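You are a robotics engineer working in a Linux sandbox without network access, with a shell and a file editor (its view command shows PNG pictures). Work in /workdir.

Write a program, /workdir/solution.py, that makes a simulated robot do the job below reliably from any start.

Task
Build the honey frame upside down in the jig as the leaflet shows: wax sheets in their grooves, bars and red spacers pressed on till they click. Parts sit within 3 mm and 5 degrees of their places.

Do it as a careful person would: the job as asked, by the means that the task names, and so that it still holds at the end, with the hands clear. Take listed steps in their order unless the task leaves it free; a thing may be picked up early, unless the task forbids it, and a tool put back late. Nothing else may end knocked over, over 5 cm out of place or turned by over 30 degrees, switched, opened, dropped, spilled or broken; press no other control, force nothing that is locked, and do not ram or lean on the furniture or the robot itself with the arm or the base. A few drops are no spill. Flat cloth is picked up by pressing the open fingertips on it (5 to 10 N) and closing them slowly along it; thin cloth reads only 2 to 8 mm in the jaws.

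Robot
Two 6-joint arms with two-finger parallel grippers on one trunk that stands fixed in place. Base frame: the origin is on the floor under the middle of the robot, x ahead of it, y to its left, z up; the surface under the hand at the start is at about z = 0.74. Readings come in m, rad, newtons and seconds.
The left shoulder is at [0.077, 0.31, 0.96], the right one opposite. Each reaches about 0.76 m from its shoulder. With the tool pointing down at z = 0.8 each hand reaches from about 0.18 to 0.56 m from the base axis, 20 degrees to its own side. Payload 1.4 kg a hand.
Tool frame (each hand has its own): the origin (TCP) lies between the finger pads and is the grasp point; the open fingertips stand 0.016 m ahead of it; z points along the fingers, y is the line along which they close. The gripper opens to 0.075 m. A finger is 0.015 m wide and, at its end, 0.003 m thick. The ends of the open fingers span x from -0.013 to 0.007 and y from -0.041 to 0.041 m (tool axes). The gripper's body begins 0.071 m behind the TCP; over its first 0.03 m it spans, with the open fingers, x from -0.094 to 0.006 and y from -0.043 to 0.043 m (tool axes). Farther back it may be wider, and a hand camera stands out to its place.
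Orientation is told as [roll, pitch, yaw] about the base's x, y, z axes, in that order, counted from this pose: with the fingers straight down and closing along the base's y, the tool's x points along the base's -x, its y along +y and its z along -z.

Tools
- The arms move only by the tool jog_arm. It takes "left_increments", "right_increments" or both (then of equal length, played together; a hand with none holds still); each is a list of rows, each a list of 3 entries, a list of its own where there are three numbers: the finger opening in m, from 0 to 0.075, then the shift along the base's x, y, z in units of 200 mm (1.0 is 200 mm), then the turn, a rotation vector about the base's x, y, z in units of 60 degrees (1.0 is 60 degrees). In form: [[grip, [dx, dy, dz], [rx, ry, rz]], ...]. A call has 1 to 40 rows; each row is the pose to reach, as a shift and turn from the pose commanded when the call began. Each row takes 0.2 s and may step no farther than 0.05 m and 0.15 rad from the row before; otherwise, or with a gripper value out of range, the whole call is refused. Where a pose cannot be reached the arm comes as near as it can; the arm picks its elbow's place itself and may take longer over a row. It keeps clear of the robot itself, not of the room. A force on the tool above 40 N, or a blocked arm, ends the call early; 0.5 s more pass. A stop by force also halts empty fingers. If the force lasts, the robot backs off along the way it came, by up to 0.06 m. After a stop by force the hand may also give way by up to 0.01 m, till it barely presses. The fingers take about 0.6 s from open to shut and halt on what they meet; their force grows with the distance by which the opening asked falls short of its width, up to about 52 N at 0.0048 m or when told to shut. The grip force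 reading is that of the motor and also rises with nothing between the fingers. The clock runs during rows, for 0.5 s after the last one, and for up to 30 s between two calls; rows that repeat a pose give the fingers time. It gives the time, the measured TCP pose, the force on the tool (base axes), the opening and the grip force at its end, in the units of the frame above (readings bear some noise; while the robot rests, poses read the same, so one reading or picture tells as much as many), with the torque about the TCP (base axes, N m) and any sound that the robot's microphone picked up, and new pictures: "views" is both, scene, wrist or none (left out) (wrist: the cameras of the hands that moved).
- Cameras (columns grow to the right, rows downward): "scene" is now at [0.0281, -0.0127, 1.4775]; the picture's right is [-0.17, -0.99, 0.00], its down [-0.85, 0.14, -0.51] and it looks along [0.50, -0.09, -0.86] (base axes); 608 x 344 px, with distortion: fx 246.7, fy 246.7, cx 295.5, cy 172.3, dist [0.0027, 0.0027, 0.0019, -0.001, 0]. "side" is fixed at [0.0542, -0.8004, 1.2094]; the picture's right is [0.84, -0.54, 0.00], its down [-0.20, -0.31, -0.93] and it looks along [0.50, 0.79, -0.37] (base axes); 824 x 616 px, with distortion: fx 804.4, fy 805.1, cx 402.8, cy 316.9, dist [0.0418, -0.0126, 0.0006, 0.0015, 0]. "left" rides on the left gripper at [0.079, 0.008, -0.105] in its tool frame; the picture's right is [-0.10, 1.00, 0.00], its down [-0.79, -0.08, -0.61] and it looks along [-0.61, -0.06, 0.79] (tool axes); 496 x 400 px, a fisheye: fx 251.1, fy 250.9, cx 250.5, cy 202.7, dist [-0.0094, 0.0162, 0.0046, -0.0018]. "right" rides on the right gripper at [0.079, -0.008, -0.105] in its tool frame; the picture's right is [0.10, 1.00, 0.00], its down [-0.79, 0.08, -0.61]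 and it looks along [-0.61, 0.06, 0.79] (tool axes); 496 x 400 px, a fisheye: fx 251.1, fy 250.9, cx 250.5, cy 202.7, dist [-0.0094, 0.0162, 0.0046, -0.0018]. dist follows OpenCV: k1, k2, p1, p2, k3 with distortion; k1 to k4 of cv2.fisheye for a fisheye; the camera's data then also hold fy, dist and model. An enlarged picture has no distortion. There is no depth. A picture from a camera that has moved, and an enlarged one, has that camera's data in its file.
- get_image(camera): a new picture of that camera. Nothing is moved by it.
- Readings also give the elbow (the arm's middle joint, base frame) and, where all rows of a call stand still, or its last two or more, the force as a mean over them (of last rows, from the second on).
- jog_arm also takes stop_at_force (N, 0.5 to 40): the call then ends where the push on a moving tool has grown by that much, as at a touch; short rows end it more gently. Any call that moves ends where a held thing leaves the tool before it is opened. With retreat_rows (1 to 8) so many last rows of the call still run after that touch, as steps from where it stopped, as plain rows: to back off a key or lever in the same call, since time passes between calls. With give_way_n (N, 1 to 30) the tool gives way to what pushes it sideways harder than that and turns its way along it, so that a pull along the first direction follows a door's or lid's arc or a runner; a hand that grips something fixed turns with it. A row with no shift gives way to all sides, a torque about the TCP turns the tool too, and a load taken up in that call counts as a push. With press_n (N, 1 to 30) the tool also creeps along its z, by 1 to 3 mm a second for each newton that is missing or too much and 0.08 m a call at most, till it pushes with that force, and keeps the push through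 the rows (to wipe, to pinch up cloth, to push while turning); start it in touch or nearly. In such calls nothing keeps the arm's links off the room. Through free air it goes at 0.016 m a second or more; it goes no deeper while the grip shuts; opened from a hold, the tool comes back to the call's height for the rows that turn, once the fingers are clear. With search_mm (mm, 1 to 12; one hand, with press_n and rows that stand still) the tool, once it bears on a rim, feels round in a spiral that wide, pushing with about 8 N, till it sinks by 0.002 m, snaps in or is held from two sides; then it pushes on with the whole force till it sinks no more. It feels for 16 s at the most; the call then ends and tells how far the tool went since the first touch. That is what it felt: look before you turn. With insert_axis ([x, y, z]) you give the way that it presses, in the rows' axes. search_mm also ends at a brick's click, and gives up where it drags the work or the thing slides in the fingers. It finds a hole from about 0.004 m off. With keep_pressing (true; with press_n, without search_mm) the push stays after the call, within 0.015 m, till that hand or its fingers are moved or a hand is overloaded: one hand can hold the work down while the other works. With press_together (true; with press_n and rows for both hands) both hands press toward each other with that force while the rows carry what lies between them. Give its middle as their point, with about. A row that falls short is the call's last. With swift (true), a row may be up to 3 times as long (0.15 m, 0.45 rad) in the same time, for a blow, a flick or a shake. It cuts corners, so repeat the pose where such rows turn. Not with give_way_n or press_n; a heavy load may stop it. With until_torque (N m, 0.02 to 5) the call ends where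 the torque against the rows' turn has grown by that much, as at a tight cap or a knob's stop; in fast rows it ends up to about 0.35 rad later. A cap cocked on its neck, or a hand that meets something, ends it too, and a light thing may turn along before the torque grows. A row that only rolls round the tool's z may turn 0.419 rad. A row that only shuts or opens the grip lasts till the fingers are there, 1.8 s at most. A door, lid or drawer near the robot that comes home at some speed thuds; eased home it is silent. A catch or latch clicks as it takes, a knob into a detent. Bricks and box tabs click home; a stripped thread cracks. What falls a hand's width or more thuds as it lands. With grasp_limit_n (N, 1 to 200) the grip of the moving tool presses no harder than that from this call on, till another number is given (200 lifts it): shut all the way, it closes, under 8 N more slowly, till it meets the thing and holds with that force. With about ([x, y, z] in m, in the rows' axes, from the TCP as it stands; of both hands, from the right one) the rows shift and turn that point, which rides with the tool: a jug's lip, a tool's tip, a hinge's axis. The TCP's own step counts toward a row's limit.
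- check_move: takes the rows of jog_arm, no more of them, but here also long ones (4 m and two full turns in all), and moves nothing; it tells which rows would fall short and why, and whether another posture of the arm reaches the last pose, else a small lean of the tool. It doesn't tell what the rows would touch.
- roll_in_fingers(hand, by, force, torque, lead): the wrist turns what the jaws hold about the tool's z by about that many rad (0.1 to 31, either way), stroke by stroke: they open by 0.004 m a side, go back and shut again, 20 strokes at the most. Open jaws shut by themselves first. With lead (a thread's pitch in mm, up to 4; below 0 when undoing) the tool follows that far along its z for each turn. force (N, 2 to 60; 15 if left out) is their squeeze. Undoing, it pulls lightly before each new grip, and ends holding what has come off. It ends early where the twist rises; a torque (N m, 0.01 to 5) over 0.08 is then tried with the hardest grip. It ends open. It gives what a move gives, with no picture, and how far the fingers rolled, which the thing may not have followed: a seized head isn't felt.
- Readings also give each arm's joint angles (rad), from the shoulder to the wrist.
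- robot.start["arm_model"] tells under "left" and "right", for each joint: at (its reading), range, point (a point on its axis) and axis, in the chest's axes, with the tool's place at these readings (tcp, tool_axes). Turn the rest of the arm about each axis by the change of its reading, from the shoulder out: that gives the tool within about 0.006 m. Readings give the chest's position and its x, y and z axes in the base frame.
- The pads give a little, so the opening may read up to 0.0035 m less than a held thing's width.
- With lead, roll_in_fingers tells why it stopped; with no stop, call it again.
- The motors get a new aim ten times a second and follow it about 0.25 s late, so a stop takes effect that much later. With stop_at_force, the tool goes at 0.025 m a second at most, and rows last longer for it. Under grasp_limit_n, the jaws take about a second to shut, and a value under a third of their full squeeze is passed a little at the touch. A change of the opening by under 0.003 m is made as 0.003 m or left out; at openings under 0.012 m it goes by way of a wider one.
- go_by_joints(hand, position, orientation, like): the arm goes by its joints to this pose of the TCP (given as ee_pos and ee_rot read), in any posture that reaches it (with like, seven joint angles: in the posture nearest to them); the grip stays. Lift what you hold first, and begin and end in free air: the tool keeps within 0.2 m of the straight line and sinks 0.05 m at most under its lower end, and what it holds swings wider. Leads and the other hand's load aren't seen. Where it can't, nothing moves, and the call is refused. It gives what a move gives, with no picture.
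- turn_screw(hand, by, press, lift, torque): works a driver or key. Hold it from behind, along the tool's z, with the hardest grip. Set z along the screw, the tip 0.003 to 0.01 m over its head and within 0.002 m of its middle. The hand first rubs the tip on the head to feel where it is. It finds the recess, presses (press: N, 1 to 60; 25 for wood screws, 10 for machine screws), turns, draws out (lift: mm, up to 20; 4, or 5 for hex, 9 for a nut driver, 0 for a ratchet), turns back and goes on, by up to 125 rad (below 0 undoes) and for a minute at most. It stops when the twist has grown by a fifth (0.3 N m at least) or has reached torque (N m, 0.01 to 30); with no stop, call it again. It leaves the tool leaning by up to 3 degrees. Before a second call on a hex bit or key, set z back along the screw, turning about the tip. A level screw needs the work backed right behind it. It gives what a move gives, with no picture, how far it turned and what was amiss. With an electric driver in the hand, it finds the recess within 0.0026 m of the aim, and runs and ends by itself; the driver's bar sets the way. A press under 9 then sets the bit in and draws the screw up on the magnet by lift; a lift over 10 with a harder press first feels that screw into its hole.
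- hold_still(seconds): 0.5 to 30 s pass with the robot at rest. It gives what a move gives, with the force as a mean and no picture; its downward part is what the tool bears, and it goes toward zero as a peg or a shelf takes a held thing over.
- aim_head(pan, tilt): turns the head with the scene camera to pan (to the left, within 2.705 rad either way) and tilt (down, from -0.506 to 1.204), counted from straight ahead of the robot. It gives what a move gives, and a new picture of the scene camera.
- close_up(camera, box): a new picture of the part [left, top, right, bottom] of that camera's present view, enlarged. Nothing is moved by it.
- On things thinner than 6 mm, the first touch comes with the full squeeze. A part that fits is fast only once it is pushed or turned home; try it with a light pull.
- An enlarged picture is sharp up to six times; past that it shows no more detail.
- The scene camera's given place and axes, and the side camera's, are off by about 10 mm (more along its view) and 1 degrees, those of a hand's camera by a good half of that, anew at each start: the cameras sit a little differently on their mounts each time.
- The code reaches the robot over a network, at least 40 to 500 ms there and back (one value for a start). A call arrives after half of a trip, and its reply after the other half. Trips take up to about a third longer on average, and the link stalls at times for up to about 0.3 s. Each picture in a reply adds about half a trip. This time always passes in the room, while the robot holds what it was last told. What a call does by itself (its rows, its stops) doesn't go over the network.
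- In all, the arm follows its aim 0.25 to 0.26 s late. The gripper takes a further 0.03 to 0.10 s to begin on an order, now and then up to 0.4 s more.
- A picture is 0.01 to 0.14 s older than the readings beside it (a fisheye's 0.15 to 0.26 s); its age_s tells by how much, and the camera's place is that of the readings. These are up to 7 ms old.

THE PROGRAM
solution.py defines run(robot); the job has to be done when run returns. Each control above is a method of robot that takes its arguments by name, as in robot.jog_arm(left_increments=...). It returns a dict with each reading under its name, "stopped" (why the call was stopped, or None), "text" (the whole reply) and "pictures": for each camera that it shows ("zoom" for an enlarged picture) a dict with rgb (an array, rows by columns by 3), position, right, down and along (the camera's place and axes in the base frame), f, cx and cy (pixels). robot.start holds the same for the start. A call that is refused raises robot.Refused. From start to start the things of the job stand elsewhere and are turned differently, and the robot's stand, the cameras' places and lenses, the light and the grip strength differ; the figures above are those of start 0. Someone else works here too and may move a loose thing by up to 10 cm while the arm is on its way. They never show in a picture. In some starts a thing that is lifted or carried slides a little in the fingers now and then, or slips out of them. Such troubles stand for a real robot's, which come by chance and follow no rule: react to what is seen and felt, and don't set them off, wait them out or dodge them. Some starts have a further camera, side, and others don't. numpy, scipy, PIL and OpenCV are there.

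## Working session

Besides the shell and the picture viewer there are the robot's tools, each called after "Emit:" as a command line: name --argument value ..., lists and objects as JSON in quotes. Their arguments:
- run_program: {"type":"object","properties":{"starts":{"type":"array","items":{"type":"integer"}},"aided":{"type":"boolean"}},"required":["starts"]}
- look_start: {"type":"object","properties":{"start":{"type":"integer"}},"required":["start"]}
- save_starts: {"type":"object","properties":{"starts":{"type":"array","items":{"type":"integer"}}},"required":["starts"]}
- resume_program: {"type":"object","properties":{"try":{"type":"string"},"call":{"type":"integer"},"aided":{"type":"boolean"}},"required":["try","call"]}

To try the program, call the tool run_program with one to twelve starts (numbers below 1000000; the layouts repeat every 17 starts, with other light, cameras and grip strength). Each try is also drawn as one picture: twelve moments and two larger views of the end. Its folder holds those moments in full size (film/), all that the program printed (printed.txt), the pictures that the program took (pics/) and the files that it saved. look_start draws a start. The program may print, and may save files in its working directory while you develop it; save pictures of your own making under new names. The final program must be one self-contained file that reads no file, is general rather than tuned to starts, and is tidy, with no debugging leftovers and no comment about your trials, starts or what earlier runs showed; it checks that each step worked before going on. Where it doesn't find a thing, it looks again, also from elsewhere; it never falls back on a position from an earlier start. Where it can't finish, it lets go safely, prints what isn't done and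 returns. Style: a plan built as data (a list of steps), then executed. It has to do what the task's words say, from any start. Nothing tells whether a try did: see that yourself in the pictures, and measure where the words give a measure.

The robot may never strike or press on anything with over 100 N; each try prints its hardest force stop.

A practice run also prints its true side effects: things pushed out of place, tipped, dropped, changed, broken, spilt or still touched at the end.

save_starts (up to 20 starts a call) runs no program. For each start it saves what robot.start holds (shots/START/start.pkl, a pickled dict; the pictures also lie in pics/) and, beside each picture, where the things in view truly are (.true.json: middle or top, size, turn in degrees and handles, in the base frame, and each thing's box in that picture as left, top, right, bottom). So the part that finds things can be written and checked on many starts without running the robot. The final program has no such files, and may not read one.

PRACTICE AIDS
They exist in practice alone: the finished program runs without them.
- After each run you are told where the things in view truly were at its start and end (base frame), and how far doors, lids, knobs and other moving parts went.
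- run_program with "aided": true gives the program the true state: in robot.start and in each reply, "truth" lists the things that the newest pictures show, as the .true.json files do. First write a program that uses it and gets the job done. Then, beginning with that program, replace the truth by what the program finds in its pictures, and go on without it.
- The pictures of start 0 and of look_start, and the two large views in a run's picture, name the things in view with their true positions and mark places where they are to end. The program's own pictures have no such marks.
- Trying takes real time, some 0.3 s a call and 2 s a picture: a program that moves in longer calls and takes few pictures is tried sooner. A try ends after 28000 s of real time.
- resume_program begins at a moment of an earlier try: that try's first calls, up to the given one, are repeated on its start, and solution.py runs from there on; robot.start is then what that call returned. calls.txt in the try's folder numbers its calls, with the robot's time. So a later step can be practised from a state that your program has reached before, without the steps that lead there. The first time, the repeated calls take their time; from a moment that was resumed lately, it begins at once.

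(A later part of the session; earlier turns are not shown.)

```bash
cd /workdir; wc -l src/*.py dev/*.py; cat src/a_head.py src/b_shapes.py
```

```text
   68 src/a_head.py
  149 src/b_shapes.py
  282 src/c_vision.py
   52 src/d_kin.py
   67 src/e_room.py
  229 src/f_arm.py
   59 src/g_find.py
  244 src/h_cell.py
   97 src/i_hold.py
   45 dev/ex.py
   52 dev/fing.py
   52 dev/hooks.py
   36 dev/kin.py
   28 dev/lib.py
   75 dev/meas.py
   47 dev/plan0.py
   23 dev/shape0.py
   38 dev/study.py
   18 dev/study2.py
 1661 total
"""Builds a divided honey frame upside down in its jig."""
import itertools
from dataclasses import dataclass, field

import cv2
import numpy as np
from scipy.sparse.csgraph import dijkstra
from scipy.spatial import ConvexHull
from scipy.spatial.distance import cdist
from scipy.spatial.transform import Rotation

MM = 1e-3
DEG = np.pi / 180
X, Y, Z = np.eye(3)
TABLE_Z = 0.74


# ---------------------------------------------------------------- poses

def vec(*values):
    return np.array(values, float)


def unit(v):
    return v / np.maximum(np.linalg.norm(v, axis=-1, keepdims=True), 1e-12)


def turn(rotvec):
    return cv2.Rodrigues(np.asarray(rotvec, float))[0]


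def turn_of(R):
    return Rotation.from_matrix(R).as_rotvec()


def pose(p=(0, 0, 0), R=None):
    T = np.eye(4)
    T[:3, 3] = p
    if R is not None:
        T[:3, :3] = R
    return T


def inverse(T):
    return pose(-T[:3, :3].T @ T[:3, 3], T[:3, :3].T)


def apply(T, points):
    return np.asarray(points, float) @ T[:3, :3].T + T[:3, 3]


def shifted(T, shift):
    return pose(shift) @ T


def screw(twist, pivot):
    """The motion that turns by twist[3:] about pivot and shifts by twist[:3]."""
    R = turn(twist[3:])
    return pose(pivot - R @ pivot + twist[:3], R)


def gap(A, B):
    """The shift and turn that lead from pose A to pose B."""
    return np.r_[B[:3, 3] - A[:3, 3], turn_of(B[:3, :3] @ A[:3, :3].T)]


def between(A, B, part):
    return screw(gap(A, B) * part, A[:3, 3]) @ A


# ---------------------------------------------------------------- shapes (mm)

# How a level face of each material looks beside the table: brightness, red over green, green over blue (see tint).
LOOKS = {"table": (0, 0, 0), "jig": (0.19, 0.82, 0.09), "wood": (0.66, 0.37, -0.15), "rack": (0.2, 0.55, -0.03),
         "wax": (0.6, 0.59, 0.39), "red": (0.1, 1.5, -0.15), "finger": (-0.25, 0.33, -0.2),
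         "unknown": (np.nan,) * 3, "mask": (np.nan,) * 3}
BOTH = (-1, 1)


class Piece:
    """A convex solid."""

    def __init__(self, points, material, edges=None):
        self.points, self.material = np.array(points, float) * MM, material
        self.middle = self.points.mean(0)
        self.radius = np.linalg.norm(self.points - self.middle, axis=1).max()
        hull = ConvexHull(self.points)
        self.planes = hull.equations[np.unique(hull.equations.round(6) + 0.0, axis=0, return_index=True)[1]]
        self.edges = edges or sorted({tuple(sorted(np.delete(corners, k)))
                                      for i, corners in enumerate(hull.simplices) for k, j in enumerate(hull.neighbors[i])
                                      if hull.equations[i, :3] @ hull.equations[j, :3] < 0.98})


class Body:
    """Pieces that move as one."""

    def __init__(self, name, pieces, T=None, compact=True):
        self.name, self.pieces = name, pieces
        self.T = np.eye(4) if T is None else T
        self.ends = np.array([p.points[list(e)] for p in pieces for e in p.edges])
        corners = np.vstack([p.points for p in pieces])
        self.bounds = corners.min(0), corners.max(0)
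        self.boxes = [self.bounds] if compact else [(p.points.min(0), p.points.max(0)) for p in pieces]


def box(xs, ys, zs, material):
    return Piece(list(itertools.product(xs, ys, zs)), material)


def along_y(profile, ys, material):
    return Piece([(x, y, z) for x, z in profile for y in ys], material)


def along_x(profile, xs, material):
    return Piece([(x, y, z) for y, z in profile for x in xs], material)


def finger(side):
    """One finger in the tool's frame with the jaws shut."""
    sections = [[(front, side * inner, z), (back, side * inner, z), (front, side * outer, z), (back, side * outer, z)]
                for z, back, front, inner, outer in FINGER_SECTIONS]
    lengthwise, tip = [(0, 4), (1, 5), (2, 6), (3, 7)], [(0, 1), (0, 2), (1, 3), (2, 3)]
    return [Piece(a + b, "finger", lengthwise + tip * (a is sections[0])) for a, b in zip(sections, sections[1:])]


FINGER_SECTIONS = np.array([(16, -4.1, 7, 0, 2.8), (0, -18.5, 7, 0.1, 5.6), (-11, -28.9, 7, 0.9, 7.6),
                            (-47, -62, 7, 3.2, 22.9), (-62, -80, 7, 4, 25)])
FINGERS = {side: finger(side) for side in BOTH}
PALM = [box((-94, 8), (-55, 55), (-90, -56), "mask"), box((-84, -8), (-36, 36), (-205, -90), "mask")]
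LENS = [box((-14, 80), (-12, 12), (-128, -113), "mask"), box((68, 106), (-22, 22), (-135, -97), "mask")]

BENCH = ([box((-32, 32), (-232, 232), (0, 20), "jig")]
         + [along_y([(s * 11.4, 20), (s * 26.1, 20), (s * 26.1, 29.4), (s * 14.5, 29.4), (s * 11.4, 25)],
                    (t * 70, t * 120), "jig") for s in BOTH for t in BOTH]
         + [along_x([(t * 216.5, 20), (t * 232, 20), (t * 232, 29.4), (t * 219.6, 29.4), (t * 216.5, 25)],
                    (-22, 22), "jig") for t in BOTH]
         + [box((50, 100), (265, 405), (0, 29.8), "rack"), box((-30, 60), (-445, -265), (0, 28), "rack")]
         + [box((124, 156), (t * 90.5, t * 110), (0, 10), "rack") for t in BOTH]
         + [box((136, 144), (-90.5, 90.5), (0, 4), "rack")])
TOP_BAR = ([box((-6.2, 6.2), (-178.6, 178.6), (0, 12), "wood")]
           + [box((-11, 11), (t * 178.6, t * 216), (0, 9.9), "wood") for t in BOTH]
           + [along_y([(s * 1.7, 0), (s * 11, 0), (s * 11, 16), (s * 3.3, 16), (s * 1.7, 13.8)],
                      (t * 4.8, t * 168.9), "wood") for s in BOTH for t in BOTH])
SIDE_BAR = ([box((-1.7, 1.7), (-1.5, 1.5), (12, 130), "wood")]
            + [along_y([(s * 8, 0), (s * 11, 0), (s * 11, 140), (s * 7, 140), (s * 5.1, 137.3), (s * 6.4, 3)],
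                       (-4.5, 4.5), "wood") for s in BOTH]
            + [along_y([(s * 1.7, 12), (s * 8, 12), (s * 8, 130), (s * 5.1, 130), (s * 1.7, 122)],
                       (-4.5, 4.5), "wood") for s in BOTH])
SHEET = [along_x([(s * y, z) for s in BOTH for y, z in ((82.5, 0), (84.5, 2), (84.5, 114), (82.5, 116))],
                 (-1.1, 1.1), "wax")]
BOTTOM_BAR = [box((-4.85, 4.85), (-178, 178), (0, 9.8), "wood")]
SPACER = ([box((-18.5, 18.5), (-10, 10), (10, 14.8), "red")]
          + [along_y([(s * 13, 0), (s * 18.5, 0), (s * 18.5, 10), (s * 11.3, 10), (s * 11.3, 2.7)], (-10, 10), "red")
             for s in BOTH])


def place(x, y, z):
    return pose(vec(x, y, z) * MM)


HALF_TURNS = [pose(R=turn(axis * np.pi)) for axis in (0 * Z, Z, X, Y)]


@dataclass(eq=False)
class Kind:
    """What parts of one kind have in common. Lengths are in mm, in the part's own frame."""
    name: str
    pieces: list
    holds: list        # where the pads may lie, the axis along which they close, and the width there
    turns: int         # how many of HALF_TURNS leave it looking the same
    entry: float       # how far above its seat it begins to go in
    presses: list = field(default_factory=list)    # where it is pushed home

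    def loose(self, mm):
        """The doubt about a part of this kind that lies about, give or take some mm."""
        if self is RED:
            return doubt((mm, mm, 0), (0, 0, min(3 * mm, 20)))
        if self is BOTTOM:
            return doubt((mm, 2 * mm, 3), (1, 0.5, 0.3 * mm))
        return doubt((mm, 2 * mm, 0.3), (0.1, 0.3, 0.3 * mm))


TOP = Kind("top bar", TOP_BAR, [((0, y, 8), X, 22) for y in (-150, -140, -50, -40, -25, 25, 40, 50, 140, 150)], 2, 10)
SIDE = Kind("side bar", SIDE_BAR, [((0, 0, z), axis, width) for z in (80, 100, 115, 126)
                                   for axis, width in ((X, 22), (Y, 9))], 2, 16, [(0, 0, 140)])
WAX = Kind("wax sheet", SHEET, [((0, y, z), X, 2.2) for y in range(-60, 61, 15) for z in (88, 100)], 4, 128)
BOTTOM = Kind("bottom bar", BOTTOM_BAR, [((0, y, z), X, 9.7) for y in (-135, -110, -85, -60, -45, -30, 30, 45, 60, 85, 110, 135)
                                         for z in (4, 7.5)], 2, 10, [(0, y, 9.8) for y in (0, -173, 173)])
RED = Kind("spacer", SPACER, [((0, 0, 9), X, 37), ((0, 0, 12.5), X, 37), ((0, 0, 9), Y, 20)], 2, 10, [(0, 0, 14.8)])


class Part(Body):
    def __init__(self, kind, T):
        super().__init__(kind.name, kind.pieces, T)
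        self.kind = kind
        self.centre = sum(self.bounds) / 2
        self.radius = np.linalg.norm(self.bounds[1] - self.centre)
        self.twins = [pose(self.centre) @ half @ pose(-self.centre) for half in HALF_TURNS[:kind.turns]]
        self.seated = False
        low, high = self.bounds
        steps = [np.linspace(a, b, int((b - a) / 0.012) + 2) for a, b in zip(low, high)]
        self.rim = np.array([p for k in range(3) for p in itertools.product(
            *[steps[i] if i == k else (low[i], high[i]) for i in range(3)])])
        self.feet = np.array(list(itertools.product((low[0], high[0]), (low[1], high[1]), (low[2],))))

    def balls(self, T):
        return np.c_[apply(T, self.rim), np.zeros(len(self.rim))]

    def middle(self):
        return apply(self.T, self.centre)

    def nearest_twin(self, T):
        """Of the poses that look like T, the one turned most like the part is now."""
        return max((T @ twin for twin in self.twins), key=lambda U: np.trace(U[:3, :3].T @ self.T[:3, :3]))


RACKED = ([(SIDE, place(75, y, 6)) for y in (285, 335, 385)] + [(WAX, place(x, -355, 6)) for x in (-15, 45)])
```

```bash
cd /workdir; cat src/c_vision.py src/d_kin.py src/e_room.py
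```

```text
# ---------------------------------------------------------------- seeing

class View:
    """One picture with the pose of its camera."""

    def __init__(self, picture, T=None):
        self.rgb = np.asarray(picture["rgb"])[..., :3]
        self.smooth = cv2.GaussianBlur(self.rgb.astype(np.float32), (0, 0), 0.8)
        self.size = vec(self.rgb.shape[1], self.rgb.shape[0])
        self.f = vec(picture["f"], picture.get("fy", picture["f"]))
        self.centre = vec(picture["cx"], picture["cy"]) - 0.5
        self.fisheye = picture.get("model") == "fisheye"
        self.dist = np.r_[np.asarray(picture.get("dist", ()), float), np.zeros(5)][:5]
        axes = np.array([picture[k] for k in ("right", "down", "along")], float).T
        self.told = pose(picture["position"], Rotation.from_matrix(axes).as_matrix())
        self.T = self.told.copy() if T is None else T.copy()

    def project(self, points):
        """Pixels of points in space, and whether each lies in the picture."""
        p = (np.atleast_2d(points) - self.T[:3, 3]) @ self.T[:3, :3]
        k = self.dist
        if self.fisheye:
            r = np.maximum(np.hypot(p[:, 0], p[:, 1]), 1e-9)
            angle = np.arctan2(r, p[:, 2])
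            a = np.minimum(angle, 1.3) ** 2
            q = p[:, :2] * (angle * (1 + a * (k[0] + a * (k[1] + a * (k[2] + a * k[3])))) / r)[:, None]
            ok = angle < 1.0
        else:
            q = p[:, :2] / np.maximum(p[:, 2:], 1e-3)
            ok = (p[:, 2] > 1e-3) & (np.abs(q).max(1) < 2.5)
            x, y = np.clip(q, -3, 3).T
            a = x * x + y * y
            q = q * (1 + a * (k[0] + a * (k[1] + a * k[4])))[:, None] + np.c_[
                2 * k[2] * x * y + k[3] * (a + 2 * x * x), k[2] * (a + 2 * y * y) + 2 * k[3] * x * y]
        uv = q * self.f + self.centre
        return uv, ok & (uv > 3).all(1) & (uv < self.size - 4).all(1)

    def rays(self, uv):
        """Directions in space of pixels."""
        q = ((np.atleast_2d(uv) - self.centre) / self.f).reshape(-1, 1, 2)
        if self.fisheye:
            q = cv2.fisheye.undistortPoints(q, np.eye(3), self.dist[:4])
        elif self.dist.any():
            q = cv2.undistortPoints(q, np.eye(3), self.dist)
        return unit(np.c_[q.reshape(-1, 2), np.ones(len(q))]) @ self.T[:3, :3].T

    def on_level(self, uv, z):
        """Where the rays of pixels meet the level plane at height z."""
        d = self.rays(uv)
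        return self.T[:3, 3] + d * ((z - self.T[2, 3]) / np.minimum(d[:, 2], -1e-3))[:, None]

    def colours(self, uv):
        flat = uv.reshape(len(uv), -1, 2).astype(np.float32)
        found = cv2.remap(self.smooth, flat, None, cv2.INTER_LINEAR, borderMode=cv2.BORDER_REPLICATE)
        return found.reshape(*uv.shape[:-1], 3)


def tint(rgb):
    """Log brightness and two log colour ratios; their steps do not depend on the light."""
    r, g, b = np.moveaxis(np.log(np.asarray(rgb, np.float32) + 4), -1, 0)
    return np.stack([(r + g + b) / 3, 1.8 * (r - g), 1.2 * (g - b)], -1)


MATERIALS, TINTS = list(LOOKS), np.array(list(LOOKS.values()))
UNKNOWN, MASK = MATERIALS.index("unknown"), MATERIALS.index("mask")


def cast(origin, rays, bodies):
    """Distance, material and surface normal at the first hit of each ray."""
    far = np.where(rays[:, 2] < -1e-3, (TABLE_Z - origin[2]) / np.minimum(rays[:, 2], -1e-3), 9.0)
    ground = origin + rays * far[:, None]
    bare = (far < 9) & (ground[:, 0] > 0.2) & (ground[:, 0] < 0.70) & (np.abs(ground[:, 1]) < 0.65)
    material = np.where(bare, MATERIALS.index("table"), UNKNOWN)
    normal = np.tile(Z, (len(rays), 1))
    for body in bodies:
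        R = body.T[:3, :3]
        o, local = (origin - body.T[:3, 3]) @ R, rays @ R
        for piece in body.pieces:
            towards = piece.middle - o
            near = np.flatnonzero(towards @ towards - np.maximum(local @ towards, 0) ** 2 < piece.radius ** 2)
            if not len(near):
                continue
            slope = local[near] @ piece.planes[:, :3].T
            t = -(piece.planes[:, :3] @ o + piece.planes[:, 3]) / np.where(slope == 0, 1e-12, slope)
            entries = np.where(slope < 0, t, -9)
            enter, leave = entries.max(1), np.where(slope >= 0, t, 9).min(1)
            hit = (enter < leave) & (enter > 0) & (enter < far[near])
            k = near[hit]
            far[k], material[k] = enter[hit], MATERIALS.index(piece.material)
            normal[k] = piece.planes[entries[hit].argmax(1), :3] @ R.T
    return far, material, normal


class Edges:
    """Points on the visible edges of a body in a view, with the picture's steps across each."""

    def __init__(self, view, body, bodies, spacing=5.0):
        self.view, self.body = view, body
        eye = view.T[:3, 3]
        a, b = apply(body.T, body.ends[:, 0]), apply(body.T, body.ends[:, 1])
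        span = np.linalg.norm(np.cross(b - a, unit(a + b - 2 * eye)), axis=1)
        pixels = span * view.f[0] / np.maximum(np.linalg.norm((a + b) / 2 - eye, axis=1), 0.1)
        counts = np.where(pixels < 5, 0, np.clip(np.sqrt(pixels * 30) / spacing, 1, 40)).astype(int)
        self.edge = np.repeat(np.arange(len(a)), counts)
        part = (np.arange(len(self.edge)) - np.repeat(np.cumsum(counts) - counts, counts) + 1) / (counts[self.edge] + 1)
        self.local = body.ends[self.edge, 0] + part[:, None] * np.diff(body.ends, axis=1)[self.edge, 0]
        points = apply(body.T, self.local)
        self.uv, inside = view.project(points)
        along = unit(view.project(points + unit(b - a)[self.edge] * 1e-4)[0] - self.uv)
        self.across = np.c_[-along[:, 1], along[:, 0]]
        self.keep(inside & (points[:, 2] > TABLE_Z + 1.5 * MM))
        self.expected = np.zeros((len(self.uv), 3))
        if len(self.uv):
            self.foresee(bodies)

    def keep(self, which):
        for name in ("edge", "local", "uv", "across", "expected"):
            if hasattr(self, name):
                setattr(self, name, getattr(self, name)[which])

    def foresee(self, bodies):
        """Keeps the points where two different surfaces meet and works out the step between them."""
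        eye, n = self.view.T[:3, 3], len(self.uv)
        uv = np.concatenate([self.uv + k * self.across for k in (-2.2, -0.2, 0.2, 2.2)])
        far, material, normal = cast(eye, self.view.rays(uv), bodies)
        far, material, normal = far.reshape(4, n), material.reshape(4, n), normal.reshape(4, n, 3)
        distance = np.linalg.norm(apply(self.body.T, self.local) - eye, axis=1)
        seen = np.abs(far[1:3].min(0) - distance) < 1.0 * MM + distance / self.view.f[0]
        shade = TINTS[material]
        shade[..., 0] += 0.45 * (np.maximum(normal[..., 2], -0.3) - 1)
        same = material[1:] == material[:-1]
        flat = same & ((normal[1:] * normal[:-1]).sum(-1) > 0.97)
        alone = np.where(same[1], flat[0] & flat[2], same[0] & same[2])
        self.expected = shade[2] - shade[1]
        self.keep(seen & ~flat[1] & alone & (material != MASK).all(0))

    def measure(self, reach):
        """Finds the steps within reach pixels of each point and rates how well they suit it."""
        t = np.arange(-reach - 3, reach + 4, dtype=float)
        line = self.uv[:, None] + t[None, :, None] * self.across[:, None]
        along = np.c_[self.across[:, 1], -self.across[:, 0]][:, None]
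        colour = sum(self.view.colours(line + k * along) for k in (-1.5, 0, 1.5)) / 3
        steep = np.linalg.norm(colour[:, 2:] - colour[:, :-2], axis=2)
        before, here, after = steep[:, 1:-3], steep[:, 2:-2], steep[:, 3:-1]
        tints = tint(colour)
        step = tints[:, 5:-1] - tints[:, 1:-5]
        strength = np.linalg.norm(step, axis=2)
        size = np.linalg.norm(self.expected, axis=1)[:, None]
        vague = ~(size > 0.12)
        agree = (unit(step) * unit(np.nan_to_num(self.expected))[:, None]).sum(2)
        quality = np.where(vague, 0.35 * np.minimum(strength / 0.2, 1) ** 2,
                           np.clip((agree - 0.3) / 0.5, 0, 1) * np.minimum(strength / np.where(vague, 1, 0.4 * size), 1) ** 2)
        framed = ((line > 2) & (line < self.view.size - 3)).all(2)[:, 3:-3]
        quality *= (here >= before) & (here > after) & (here > 3) & framed
        offset = t[3:-3] + 0.5 * (after - before) / np.maximum(2 * here - before - after, 1e-6)
        best = np.argsort(-quality, axis=1)[:, :3 + reach // 6]
        self.quality, self.offset = (np.take_along_axis(v, best, 1) for v in (quality, offset))
        self.worth = np.where(vague[:, 0], 0.35, 1.0)
        self.share = 1 / np.sqrt(np.maximum(np.bincount(self.edge)[self.edge] / 3, 1))

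    def slide(self):
        """How far each point has moved across its edge since it was measured."""
        return ((self.view.project(apply(self.body.T, self.local))[0] - self.uv) * self.across).sum(1)

    def slopes(self, freedoms):
        """Pixels across the edge for a unit of each freedom."""
        points = apply(self.body.T, self.local)
        uv = self.view.project(points)[0]
        g = np.stack([((self.view.project(points + e * 1e-5)[0] - uv) * self.across).sum(1) for e in np.eye(3)], 1) * 1e5
        return np.hstack([((self.body in f.movers) - (self.view in f.movers))
                          * np.c_[g, np.cross(points - f.pivot, g)] @ f.basis for f in freedoms])

    def matches(self, width):
        return self.quality * np.exp(-0.5 * ((self.slide()[:, None] - self.offset) / width) ** 2)


class Freedom:
    """A way in which views and bodies may be off together; basis holds one twist per unit of doubt."""

    def __init__(self, movers, pivot, basis):
        self.movers, self.pivot = list(movers), np.array(pivot, float)
        self.basis = np.diag(basis) if np.ndim(basis) == 1 else np.array(basis)
        self.basis = self.basis[:, self.basis.any(0)]
        self.used = np.zeros(self.basis.shape[1])
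        self.spread, self.motion = self.basis @ self.basis.T, np.eye(4)

    def move(self, step):
        self.used += step
        motion = screw(self.basis @ step, self.pivot)
        self.motion = motion @ self.motion
        for mover in self.movers:
            mover.T = motion @ mover.T


def doubt(mm, degrees):
    return np.r_[np.broadcast_to(mm, 3) * MM, np.broadcast_to(degrees, 3) * DEG]


def turned(T, sizes):
    """A doubt that is given along the axes of T."""
    return np.kron(np.eye(2), T[:3, :3]) * sizes


def move_all(freedoms, step):
    for f, part in zip(freedoms, np.split(step, np.cumsum([len(f.used) for f in freedoms]))):
        f.move(part)


def search(groups, freedoms, reach):
    """Tries many poses at once and moves to the one at which most edges match."""
    rng = np.random.default_rng(0)
    J = np.vstack([g.slopes(freedoms) for g in groups]).astype(np.float32)
    used = np.concatenate([f.used for f in freedoms])
    weight = np.concatenate([g.share for g in groups]).astype(np.float32)
    t = np.arange(-reach - 1, reach + 2)
    rows = np.arange(len(J)) * len(t)
    centres, spread = np.zeros((1, len(used))), np.eye(len(used))
    for width in (reach / 6, reach / 9, reach / 14, reach / 22, reach / 35, 1.0):
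        width = max(width, 1.0)
        table = np.vstack([(g.quality[..., None] * np.exp(-0.5 * ((t - g.offset[..., None]) / width) ** 2)).max(1)
                           for g in groups]).astype(np.float32)
        table[:, [0, -1]] = 0
        trials = centres[rng.integers(len(centres), size=2500)] + rng.normal(size=(2500, len(used))) @ spread
        trials = np.vstack([centres, trials])
        at = np.clip(np.rint(trials.astype(np.float32) @ J.T).astype(np.int32) + reach + 1, 0, len(t) - 1)
        score = table.ravel()[at + rows] @ weight - 0.004 * weight.sum() * ((trials + used) ** 2).sum(1)
        centres = trials[np.argsort(-score)[:25]]
        stiffness = np.eye(len(used)) * 4 + J.T @ J / (len(J) * (0.45 * width) ** 2)
        spread = np.linalg.cholesky(np.linalg.inv(stiffness)).T
    move_all(freedoms, centres[0])


def settle(groups, freedoms, widths):
    """Least squares on the nearest suitable steps."""
    for width in widths:
        H = np.eye(sum(len(f.used) for f in freedoms))
        pull = -np.concatenate([f.used for f in freedoms])
        for g in groups:
            J, match = g.slopes(freedoms), g.matches(width)
            match = match / (match.sum(1, keepdims=True) + 0.15)
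            weight = g.share * g.worth / (0.6 * width) ** 2
            H += J.T @ (J * (weight * match.sum(1))[:, None])
            pull += J.T @ (weight * (match * (g.offset - g.slide()[:, None])).sum(1))
        move_all(freedoms, np.linalg.solve(H, pull))
    cover, k = np.linalg.inv(H), 0
    for f in freedoms:
        n = len(f.used)
        f.spread = f.basis @ cover[k:k + n, k:k + n] @ f.basis.T
        k += n


def edge_groups(views, targets, bodies, spacing=5.0):
    groups = (Edges(v, b, bodies, spacing) for v in views for b in targets)
    return [g for g in groups if len(g.uv)]


def fit(views, targets, bodies, freedoms, wide=True):
    """Moves the freedoms till the targets' edges lie on the pictures' edges; gives the matches."""
    if wide:
        groups = edge_groups(views, targets, bodies, 7.0)
        if groups:
            swing = np.concatenate([np.linalg.norm(g.slopes(freedoms), axis=1) for g in groups])
            reach = int(np.clip(2.5 * np.percentile(swing, 85), 8, 110))
            for g in groups:
                g.measure(reach)
            search(groups, freedoms, reach)
            settle(groups, freedoms, (3.0, 2.0, 1.5) if reach > 25 else (1.5,))
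    for widths in ((2.2, 1.6, 1.2), (1.2, 0.9, 0.8)):
        groups = edge_groups(views, targets, bodies)
        for g in groups:
            g.measure(7)
        settle(groups, freedoms, widths)
    return groups


def agreement(groups, bodies=None):
    """The share of the foreseen edge points that were found, and their number."""
    groups = [g for g in groups if bodies is None or g.body in bodies]
    found = sum(g.matches(1.2).max(1).sum() for g in groups)
    return found / max(sum(g.worth.sum() for g in groups), 1.0), found


# ---------------------------------------------------------------- the arms' geometry

DOWN = np.diag([-1.0, 1.0, -1.0])
UPPER_ARM, FOREARM, WRIST_LINK, WRIST_TO_TCP = 0.264, vec(0.245, 0, 0.06), 0.074, vec(0.044, 0, 0.166)
LIMITS = np.array([(-2.5, 2.5), (-1.53, 2.05), (-1.53, 1.48), (-3.1, -0.04), (-1.53, 1.53), (-2.05, 2.05)])
STRAIGHT = -np.arctan2(FOREARM[0], FOREARM[2])


def chain(side, q):
    """The tool's pose at joint angles q, with a point on each joint's axis and that axis."""
    hub = vec(0.06, 0.3 * side, 0.96)
    R1 = turn(Z * q[0])
    R2, R3, R4 = (R1 @ turn(Y * angle) for angle in np.cumsum(q[1:4]))
    R5 = R4 @ turn(X * q[4])
    R = R5 @ turn(Z * q[5]) @ DOWN
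    shoulder = hub + R1[:, 0] * 0.02
    elbow = shoulder + R2[:, 2] * UPPER_ARM
    knuckle = elbow + R3 @ FOREARM
    wrist = knuckle - R4[:, 2] * WRIST_LINK
    return (pose(wrist + R @ WRIST_TO_TCP, R), np.array([hub, shoulder, elbow, knuckle, wrist, wrist]),
            np.array([Z, R1[:, 1], R1[:, 1], R1[:, 1], R4[:, 0], R5[:, 2]]))


def jacobian(side, q, point=None):
    T, points, axes = chain(side, q)
    return np.c_[np.cross(axes, (T[:3, 3] if point is None else point) - points), axes].T


def joints_for(side, T):
    """Joint angles for tool poses; out of reach the arm is straight."""
    R = T[..., :3, :3]
    x, y, z = np.moveaxis(T[..., :3, 3] - R @ WRIST_TO_TCP - vec(0.06, 0.3 * side, 0.96), -1, 0)
    swing = np.arctan2(y, x)
    R, c, s = R @ DOWN, np.cos(swing)[..., None], np.sin(swing)[..., None]
    radial, lateral = c * R[..., 0, :] + s * R[..., 1, :], c * R[..., 1, :] - s * R[..., 0, :]
    pitch = np.arctan2(radial[..., 2], R[..., 2, 2])
    out = np.hypot(x, y) - 0.02 + WRIST_LINK * np.sin(pitch)
    up = z + WRIST_LINK * np.cos(pitch)
    fore = np.linalg.norm(FOREARM)
    cosine = (out ** 2 + up ** 2 - UPPER_ARM ** 2 - fore ** 2) / (2 * UPPER_ARM * fore)
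    bend = np.arccos(np.clip(cosine, -1, 1))
    lift = np.arctan2(out, up) - np.arctan2(fore * np.sin(bend), UPPER_ARM + fore * np.cos(bend))
    elbow = STRAIGHT + bend
    return np.stack([swing, lift, elbow, pitch - lift - elbow, np.arcsin(np.clip(-lateral[..., 2], -1, 1)),
                     np.arctan2(lateral[..., 0], lateral[..., 1])], -1)


def slack(q):
    """How far (rad) the tightest joint stays from its end, or the elbow from straight."""
    return np.minimum(np.minimum(q - LIMITS[:, 0], LIMITS[:, 1] - q).min(-1), (q[..., 2] - STRAIGHT - 0.1) / 3)


# ---------------------------------------------------------------- keeping clear

def finger_points():
    """Points on the faces of the finger on the tool's +y side."""
    points = []
    for z in (16, 11, 5, -2, -11, -20, -29, -38, -47, -55, -62):
        back, front, inner, outer = (np.interp(-z, -FINGER_SECTIONS[:, 0], column) for column in FINGER_SECTIONS.T[1:])
        points += [(x, y, z) for x in np.linspace(back, front, int((front - back) / 10) + 2) for y in (inner, outer)]
    return np.array(points) * MM


FINGER_POINTS = finger_points()
HAND_BALLS = np.array([(x, y, -80, 17) for x in (-80, -62, -44, -26, -8) for y in (-32, -11, 11, 32)]
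                      + [(-44, 0, z, 39) for z in (-115, -140, -165)]
                      + [(x, 0, -120, 10) for x in (0, 12, 24, 36, 48, 60)]
                      + [(88 + x, y, -117 + z, 11) for x, z in ((1.4, 9.8), (9.8, -1.4), (-1.4, -9.8), (-9.8, 1.4))
                         for y in (-16, 0, 16)]) * MM


def hand_balls(T, opening, grace=0.0):
    """The hand as rows of x, y, z and radius; grace lifts the fingers, which may be close to what is under them."""
    finger = FINGER_POINTS + Y * opening / 2
    fingers = apply(T, np.vstack([finger, finger * (1, -1, 1)])) + Z * grace
    return np.vstack([np.c_[fingers, np.zeros(len(fingers))], np.c_[apply(T, HAND_BALLS[:, :3]), HAND_BALLS[:, 3]]])


def link_balls(side, q):
    """The links as balls; the first five are the shoulder and the upper arm."""
    _, shoulder, elbow, knuckle, wrist, _ = chain(side, q)[1]
    points = np.vstack([np.linspace(shoulder, elbow, 5), np.linspace(elbow, knuckle, 7)[1:], wrist])
    return np.c_[points, vec(60, 55, 55, 55, 65, 55, 50, 45, 45, 45, 45, 42) * MM]


def apart(a, b):
    return (cdist(a[:, :3], b[:, :3]) - a[:, 3:] - b[:, 3]).min()


class Room:
    """Boxes and balls to keep clear of, above the table."""

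    def __init__(self, bodies, balls=None):
        boxes = [(body.T, low, high) for body in bodies for low, high in body.boxes]
        self.axes = np.array([T[:3, :3] for T, _, _ in boxes])
        self.middles = np.array([apply(T, (low + high) / 2) for T, low, high in boxes])
        self.halves = np.array([(high - low) / 2 for _, low, high in boxes])
        self.balls = balls

    def distances(self, points, which=slice(None)):
        out = np.abs((points[None] - self.middles[which, None]) @ self.axes[which]) - self.halves[which, None]
        return np.sqrt((np.maximum(out, 0) ** 2).sum(2)) + np.minimum(out.max(2), 0)

    def clearance(self, balls, enough=0.04, floor=TABLE_Z):
        """The least distance of the balls from anything, up to enough."""
        points, radii = balls[:, :3], balls[:, 3]
        least = min(enough, (points[:, 2] - radii).min() - floor)
        middle = (points.min(0) + points.max(0)) / 2
        reach = (np.linalg.norm(points - middle, axis=1) + radii).max() + enough
        near = np.flatnonzero(self.distances(middle[None])[:, 0] < reach)
        if len(near):
            least = min(least, (self.distances(points, near) - radii).min())
        if self.balls is not None:
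            near = self.balls[np.linalg.norm(self.balls[:, :3] - middle, axis=1) - self.balls[:, 3] < reach]
            if len(near):
                least = min(least, apart(balls, near))
        return least
```

```bash
cd /workdir; cat src/f_arm.py src/g_find.py
```

```text
# ---------------------------------------------------------------- cameras and arms

class Trouble(Exception):
    """Something did not go as planned."""


class Sighted:
    """A camera whose true pose follows from errors that are learnt from its pictures."""

    def __init__(self, robot, name, sizes):
        self.robot, self.name = robot, name
        self.errors, self.cover = np.zeros(len(sizes)), np.diag(sizes ** 2)
        self.whole = View(robot.start["pictures"][name])
        self.lens = np.eye(4)

    def mount(self, errors):
        raise NotImplementedError

    def carried(self):
        return []

    def eye(self):
        return self.mount(self.errors) @ self.lens

    def close_up(self, spot, span):
        """An enlarged picture of all within span of spot, or None if spot is out of view."""
        self.whole.T = self.eye()
        (uv,), (inside,) = self.whole.project(spot)
        if not inside:
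            return None
        half = np.clip(span / np.linalg.norm(spot - self.whole.T[:3, 3]) * self.whole.f[0], 30, 170)
        uv = np.clip(uv, half, self.whole.size - half)
        return self.enlarged(np.r_[uv - half, uv + half])

    def enlarged(self, frame):
        reply = self.robot.close_up(camera=self.name, box=[round(float(v), 1) for v in frame])
        return View(reply["pictures"]["zoom"], self.eye())

    def slopes(self):
        T = self.mount(self.errors)
        return np.array([gap(T, self.mount(self.errors + e)) for e in np.eye(len(self.errors)) * 1e-5]).T * 1e5

    def freedom(self, views, wider=1.0):
        B = self.slopes()
        self.cover[-6:, -6:] += np.diag(doubt(0.3, 0.04) ** 2) * wider ** 2
        return Freedom(views + self.carried(), self.mount(self.errors)[:3, 3], np.linalg.cholesky(B @ self.cover @ B.T))

    def learn(self, freedom):
        """Takes over the pose that a fit has found."""
        B, before = self.slopes(), freedom.basis @ freedom.basis.T
        gain = self.cover @ B.T @ np.linalg.inv(before)
        found = freedom.motion @ self.mount(self.errors)
        for _ in range(3):
            self.errors = self.errors + gain @ gap(self.mount(self.errors), found)
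        self.cover = self.cover - 0.97 * gain @ (before - freedom.spread) @ gain.T


class Head(Sighted):
    def __init__(self, robot):
        super().__init__(robot, "scene", doubt(11, 1.1))

    def aim(self, pan, tilt):
        reply = self.robot.aim_head(pan=pan, tilt=tilt)
        self.whole = View(reply["pictures"]["scene"])
        return reply

    def mount(self, errors):
        return self.whole.told @ screw(errors, np.zeros(3))


ARM_ERRORS = np.r_[vec(1.2, 1.5, 1.5, 2.5, 2, 3.5) * DEG,     # of the joints' zeros
                   doubt((12, 12, 2), (0.2, 0.2, 1.2)),       # of the shoulder's place beside the jig
                   doubt(1, 0.4),                             # of the gripper on the wrist
                   doubt(1.5, 0.25)]                          # of the present posture alone
STIFFNESS = vec(80, 80, 80, 11, 11, 11)
FRICTION = vec(8, 11, 9, 11, 10, 13) * 1e-3
TREMOR = vec(16, 16, 16, 16, 16, 16) * 1e-3
WIDE_OPEN = 0.075


class Arm(Sighted):
    """One arm. Joint angles are meant as the motors read them, poses as they truly are."""

    def __init__(self, robot, name, side):
        super().__init__(robot, name, ARM_ERRORS)
        self.side = side
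        self.fingers = {k: Body("finger", FINGERS[k]) for k in BOTH}
        self.palm = Body("palm", PALM + LENS)
        self.links = [Body("link", [box((-r, r), (-r, r), (-r, 260 + r), "mask")]) for r in (60, 48)]
        self.held, self.grip = None, None
        self.q = self.aim = joints_for(side, self.told(robot.start))
        self.lead = np.zeros(6)
        self.lens = inverse(self.told(robot.start)) @ self.whole.told
        self.read(robot.start)
        self.opening = min(self.width, WIDE_OPEN)

    def told(self, reply):
        turned = Rotation.from_euler("xyz", reply[self.name + "_ee_rot"]).as_matrix()
        return pose(reply[self.name + "_ee_pos"], turned @ DOWN)

    def read(self, reply):
        q = joints_for(self.side, self.told(reply))
        kept = np.r_[np.ones(18), np.full(6, np.exp(-np.linalg.norm(q - self.q) / 0.8))]
        self.errors = self.errors * kept
        self.cover = self.cover * np.outer(kept, kept) + np.diag((1 - kept ** 2) * ARM_ERRORS ** 2)
        self.q, self.width = q, reply[self.name + "_gripper_width"]
        self.force = vec(*reply.get(self.name + "_mean force", reply[self.name + "_wrist_force"]))
        self.arrange()

    def tool(self, q, errors=None):
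        errors = self.errors if errors is None else errors
        shoulder, wrist = self.ends(errors)
        return shoulder @ chain(self.side, q + errors[:6])[0] @ wrist

    def ends(self, errors):
        return screw(errors[6:12], vec(0.06, 0.3 * self.side, 0.96)), screw(errors[12:18] + errors[18:], np.zeros(3))

    def joints(self, T):
        shoulder, wrist = self.ends(self.errors)
        return joints_for(self.side, inverse(shoulder) @ T @ inverse(wrist)) - self.errors[:6]

    def mount(self, errors):
        return self.tool(self.q, errors)

    def carried(self):
        return [*self.fingers.values(), self.palm] + [self.held] * (self.held is not None)

    def learn(self, freedom):
        super().learn(freedom)
        if self.held:
            self.grip = inverse(self.tool(self.q)) @ self.held.T
        self.arrange()

    def arrange(self):
        """Puts the models of the hand, the links and what is held where the arm now is."""
        self.T = self.palm.T = self.tool(self.q)
        for k, finger in self.fingers.items():
            finger.T = self.T @ pose(Y * k * self.width / 2)
        _, points, axes = chain(self.side, self.q)
        for link, start, end in zip(self.links, points[1:], points[2:]):
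            along = unit(end - start)
            link.T = pose(start, np.c_[np.cross(axes[1], along), axes[1], along])
        if self.held:
            self.held.T = self.T @ self.grip

    def clearance(self, room, q, opening=None, laden=False, enough=0.04, grace=0.0):
        """How far the arm stays from the room and from its own shoulder; if laden, with what it holds."""
        T, links = self.tool(q), link_balls(self.side, q + self.errors[:6])
        groups = [hand_balls(T, max(self.width, self.opening) if opening is None else opening, grace)]
        if laden and self.held:
            groups.append(self.held.balls(T @ self.grip))
        return min(min(room.clearance(g, enough) for g in groups + [links[4:]]), min(apart(g, links[:5]) for g in groups))

    def bulk(self):
        """The arm and what it holds as a few large balls."""
        hand = np.c_[apply(self.T, [(-0.01, 0, -0.01), (-0.04, 0, -0.06), (-0.044, 0, -0.13), (0.03, 0, -0.12),
                                    (0.087, 0, -0.116)]), (0.05, 0.08, 0.05, 0.03, 0.035)]
        return np.vstack([hand, link_balls(self.side, self.q)] + ([self.held.balls(self.held.T)] if self.held else []))

    def miss(self, T):
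        """How far the hand, or the foot of what it holds, is from where it would be at pose T."""
        points = apply(self.grip, self.held.feet) if self.held else np.zeros((1, 3))
        return np.linalg.norm((apply(self.T, points) - apply(T, points)) * (1, 1, 0.5), axis=1).max()

    def send(self, aims, **options):
        """Plays joint aims, one a row; gives the robot's words."""
        aims, text = list(np.clip(aims, *LIMITS.T)), ""
        while aims:
            start, rows, last = chain(self.side, self.aim)[0], [], np.zeros(6)
            while aims and len(rows) < 40 and np.linalg.norm(last[3:]) < 2:
                step = gap(start, chain(self.side, aims[0])[0])
                if np.linalg.norm((step - last)[:3]) > 0.048 or np.linalg.norm((step - last)[3:]) > 0.145:
                    aims.insert(0, (self.aim + aims[0]) / 2)
                    continue
                rows.append([float(self.opening), (step[:3] / 0.2).tolist(), (step[3:] / (60 * DEG)).tolist()])
                self.aim, last = aims.pop(0), step
            reply = self.robot.jog_arm(**{self.name + "_increments": rows}, **options)
            self.read(reply)
            text += reply["text"]
            if reply["stopped"]:
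                self.aim = self.q
                raise Trouble(f"the {self.name} arm was stopped: {reply['stopped']}")
        return text

    def set_opening(self, opening, **options):
        self.opening = opening
        return self.send([self.aim] * 3, **options)

    def travel(self, postures, pace=1.0):
        """Goes through free air by way of the postures."""
        aims, start = [], self.aim
        for q in postures:
            end = q + self.lead
            size = np.abs(end - start) * (1.6, 1.6, 1.3, 1, 1, 1)
            count = int(np.linalg.norm(size) / (0.1 * pace)) + 2
            aims += [start + (end - start) * (0.5 - 0.5 * np.cos(np.pi * k / count)) for k in range(1, count + 1)]
            start = end
        return self.send(aims)

    def steady(self, T, tolerance=1.2 * MM, tries=3):
        """Comes to rest at a near pose; a fading tremor frees the joints from their friction."""
        q = self.joints(T)
        for _ in range(tries):
            self.send([q + self.lead + TREMOR * (-1) ** k * max(1 - k / 16, 0) for k in range(18)])
            self.lead = self.lead + 0.7 * np.clip(q - self.q, -0.02, 0.02)
            if self.miss(T) < tolerance:
                break

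    def slide(self, T, speed=0.02, drag=1.0, tremor=0.0):
        """Goes in a straight line, with the joints' friction allowed for."""
        way = gap(self.T, T)
        count = int(max(np.linalg.norm(way[:3]), 0.15 * np.linalg.norm(way[3:])) / (0.2 * speed)) + 2
        path = self.joints(np.array([between(self.T, T, k / count) for k in range(count + 1)]))
        if slack(path[1:]).min() < -0.02:
            raise Trouble(f"the {self.name} arm cannot go straight there")
        ahead = drag * FRICTION * np.tanh(np.diff(path, axis=0) * count / 0.008)
        shake = tremor * np.outer((-1) ** np.arange(count)[::-1], TREMOR)
        aims = path[1:] + self.lead + ahead
        return self.send([*(aims + shake), aims[-1] - 0.5 * shake[-1], aims[-1]])

    def bear(self, T, force, point, tremor=0.0, rows=6):
        """Aims at pose T and adds the force at point, which the soft joints make by aiming beyond it."""
        q = self.joints(T)
        aim, start = q + self.lead + jacobian(self.side, q + self.errors[:6], point)[:3].T @ force / STIFFNESS, self.aim
        ramp = int(np.abs(aim - start).max() / 0.04) + 1
        shake = [aim + tremor * TREMOR * (-1) ** k * min(1, 2 - 2 * k / rows) for k in range(rows + 1)]
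        return self.send([start + (aim - start) * k / ramp for k in range(1, ramp)] + shake + [aim])


# ---------------------------------------------------------------- finding things on the table

CELL = 3 * MM
GRID = np.stack(np.meshgrid(np.arange(0.2, 0.9, CELL), np.arange(-0.66, 0.66, CELL), indexing="ij"), -1)


class Overhead:
    """What a view shows of the level plane at height z, leaving out what known bodies hide."""

    def __init__(self, view, z, bodies):
        points = np.dstack([GRID, np.full(GRID.shape[:2], z)]).reshape(-1, 3)
        uv, inside = view.project(points)
        rays = unit(points - view.T[:3, 3])
        bare = np.isin(cast(view.T[:3, 3], rays, bodies)[1], (MATERIALS.index("table"), UNKNOWN))
        self.seen = (inside & bare).reshape(GRID.shape[:2])
        self.tints = tint(view.colours(uv.reshape(GRID.shape)))
        usual = self.seen & (GRID[..., 0] < 0.7) & (np.abs(GRID[..., 1]) < 0.5)
        if usual.any():
            self.tints -= np.median(self.tints[usual], axis=0)

    def likeness(self, material):
        off = (self.tints - LOOKS[material]) / (0.35, 0.12 + 0.2 * LOOKS[material][1], 0.13)
        return (np.exp(-0.5 * (off ** 2).sum(2)) * self.seen).astype(np.float32)

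    def patches(self, material, width, length, yaws, count):
        """The likeliest places (x, y, yaw) of an oblong of that material, its length along y at yaw 0."""
        likeness = self.likeness(material)
        half = int((np.hypot(width, length) / 2 + 0.02) / CELL)
        a, b = np.mgrid[-half:half + 1, -half:half + 1] * CELL
        scores = []
        for yaw in yaws:
            out = np.maximum(np.abs(a * np.cos(yaw) + b * np.sin(yaw)) - width / 2,
                             np.abs(b * np.cos(yaw) - a * np.sin(yaw)) - length / 2)
            inner, rim = out < 0, (out > CELL) & (out < 4 * CELL)
            scores.append(cv2.filter2D(likeness, -1, (inner / inner.sum() - rim / rim.sum()).astype(np.float32),
                                       borderType=cv2.BORDER_CONSTANT))
        best, yaw_at = np.max(scores, 0), np.asarray(yaws)[np.argmax(scores, 0)]
        found = []
        while len(found) < count and best.max() > 0.08:
            k = np.unravel_index(best.argmax(), best.shape)
            found.append((*GRID[k], yaw_at[k]))
            a, b = np.moveaxis(GRID - GRID[k], -1, 0)
            c, s = np.cos(yaw_at[k]), np.sin(yaw_at[k])
            best[(np.abs(a * c + b * s) < width) & (np.abs(b * c - a * s) < 0.6 * length + 0.01)] = 0
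        return found

    def backdrop(self):
        """Slabs that lean back from the feet of whatever stands at the far side, such as the leaflet."""
        other = (self.seen & (self.likeness("table") < 0.25) & (GRID[..., 0] > 0.62)).astype(np.uint8)
        solid = cv2.morphologyEx(other, cv2.MORPH_OPEN, np.ones((17, 17), np.uint8))
        slabs = []
        for k in range(0, solid.shape[1] - 10, 10):
            rows = np.flatnonzero(solid[:, k:k + 10].any(1))
            if len(rows):
                slabs.append(Body("backdrop", [box((0, 100), (0, 30), (-50, 290), "unknown")],
                                  pose((*GRID[rows[0], k], TABLE_Z), turn(Y * 15 * DEG))))
        return slabs
```

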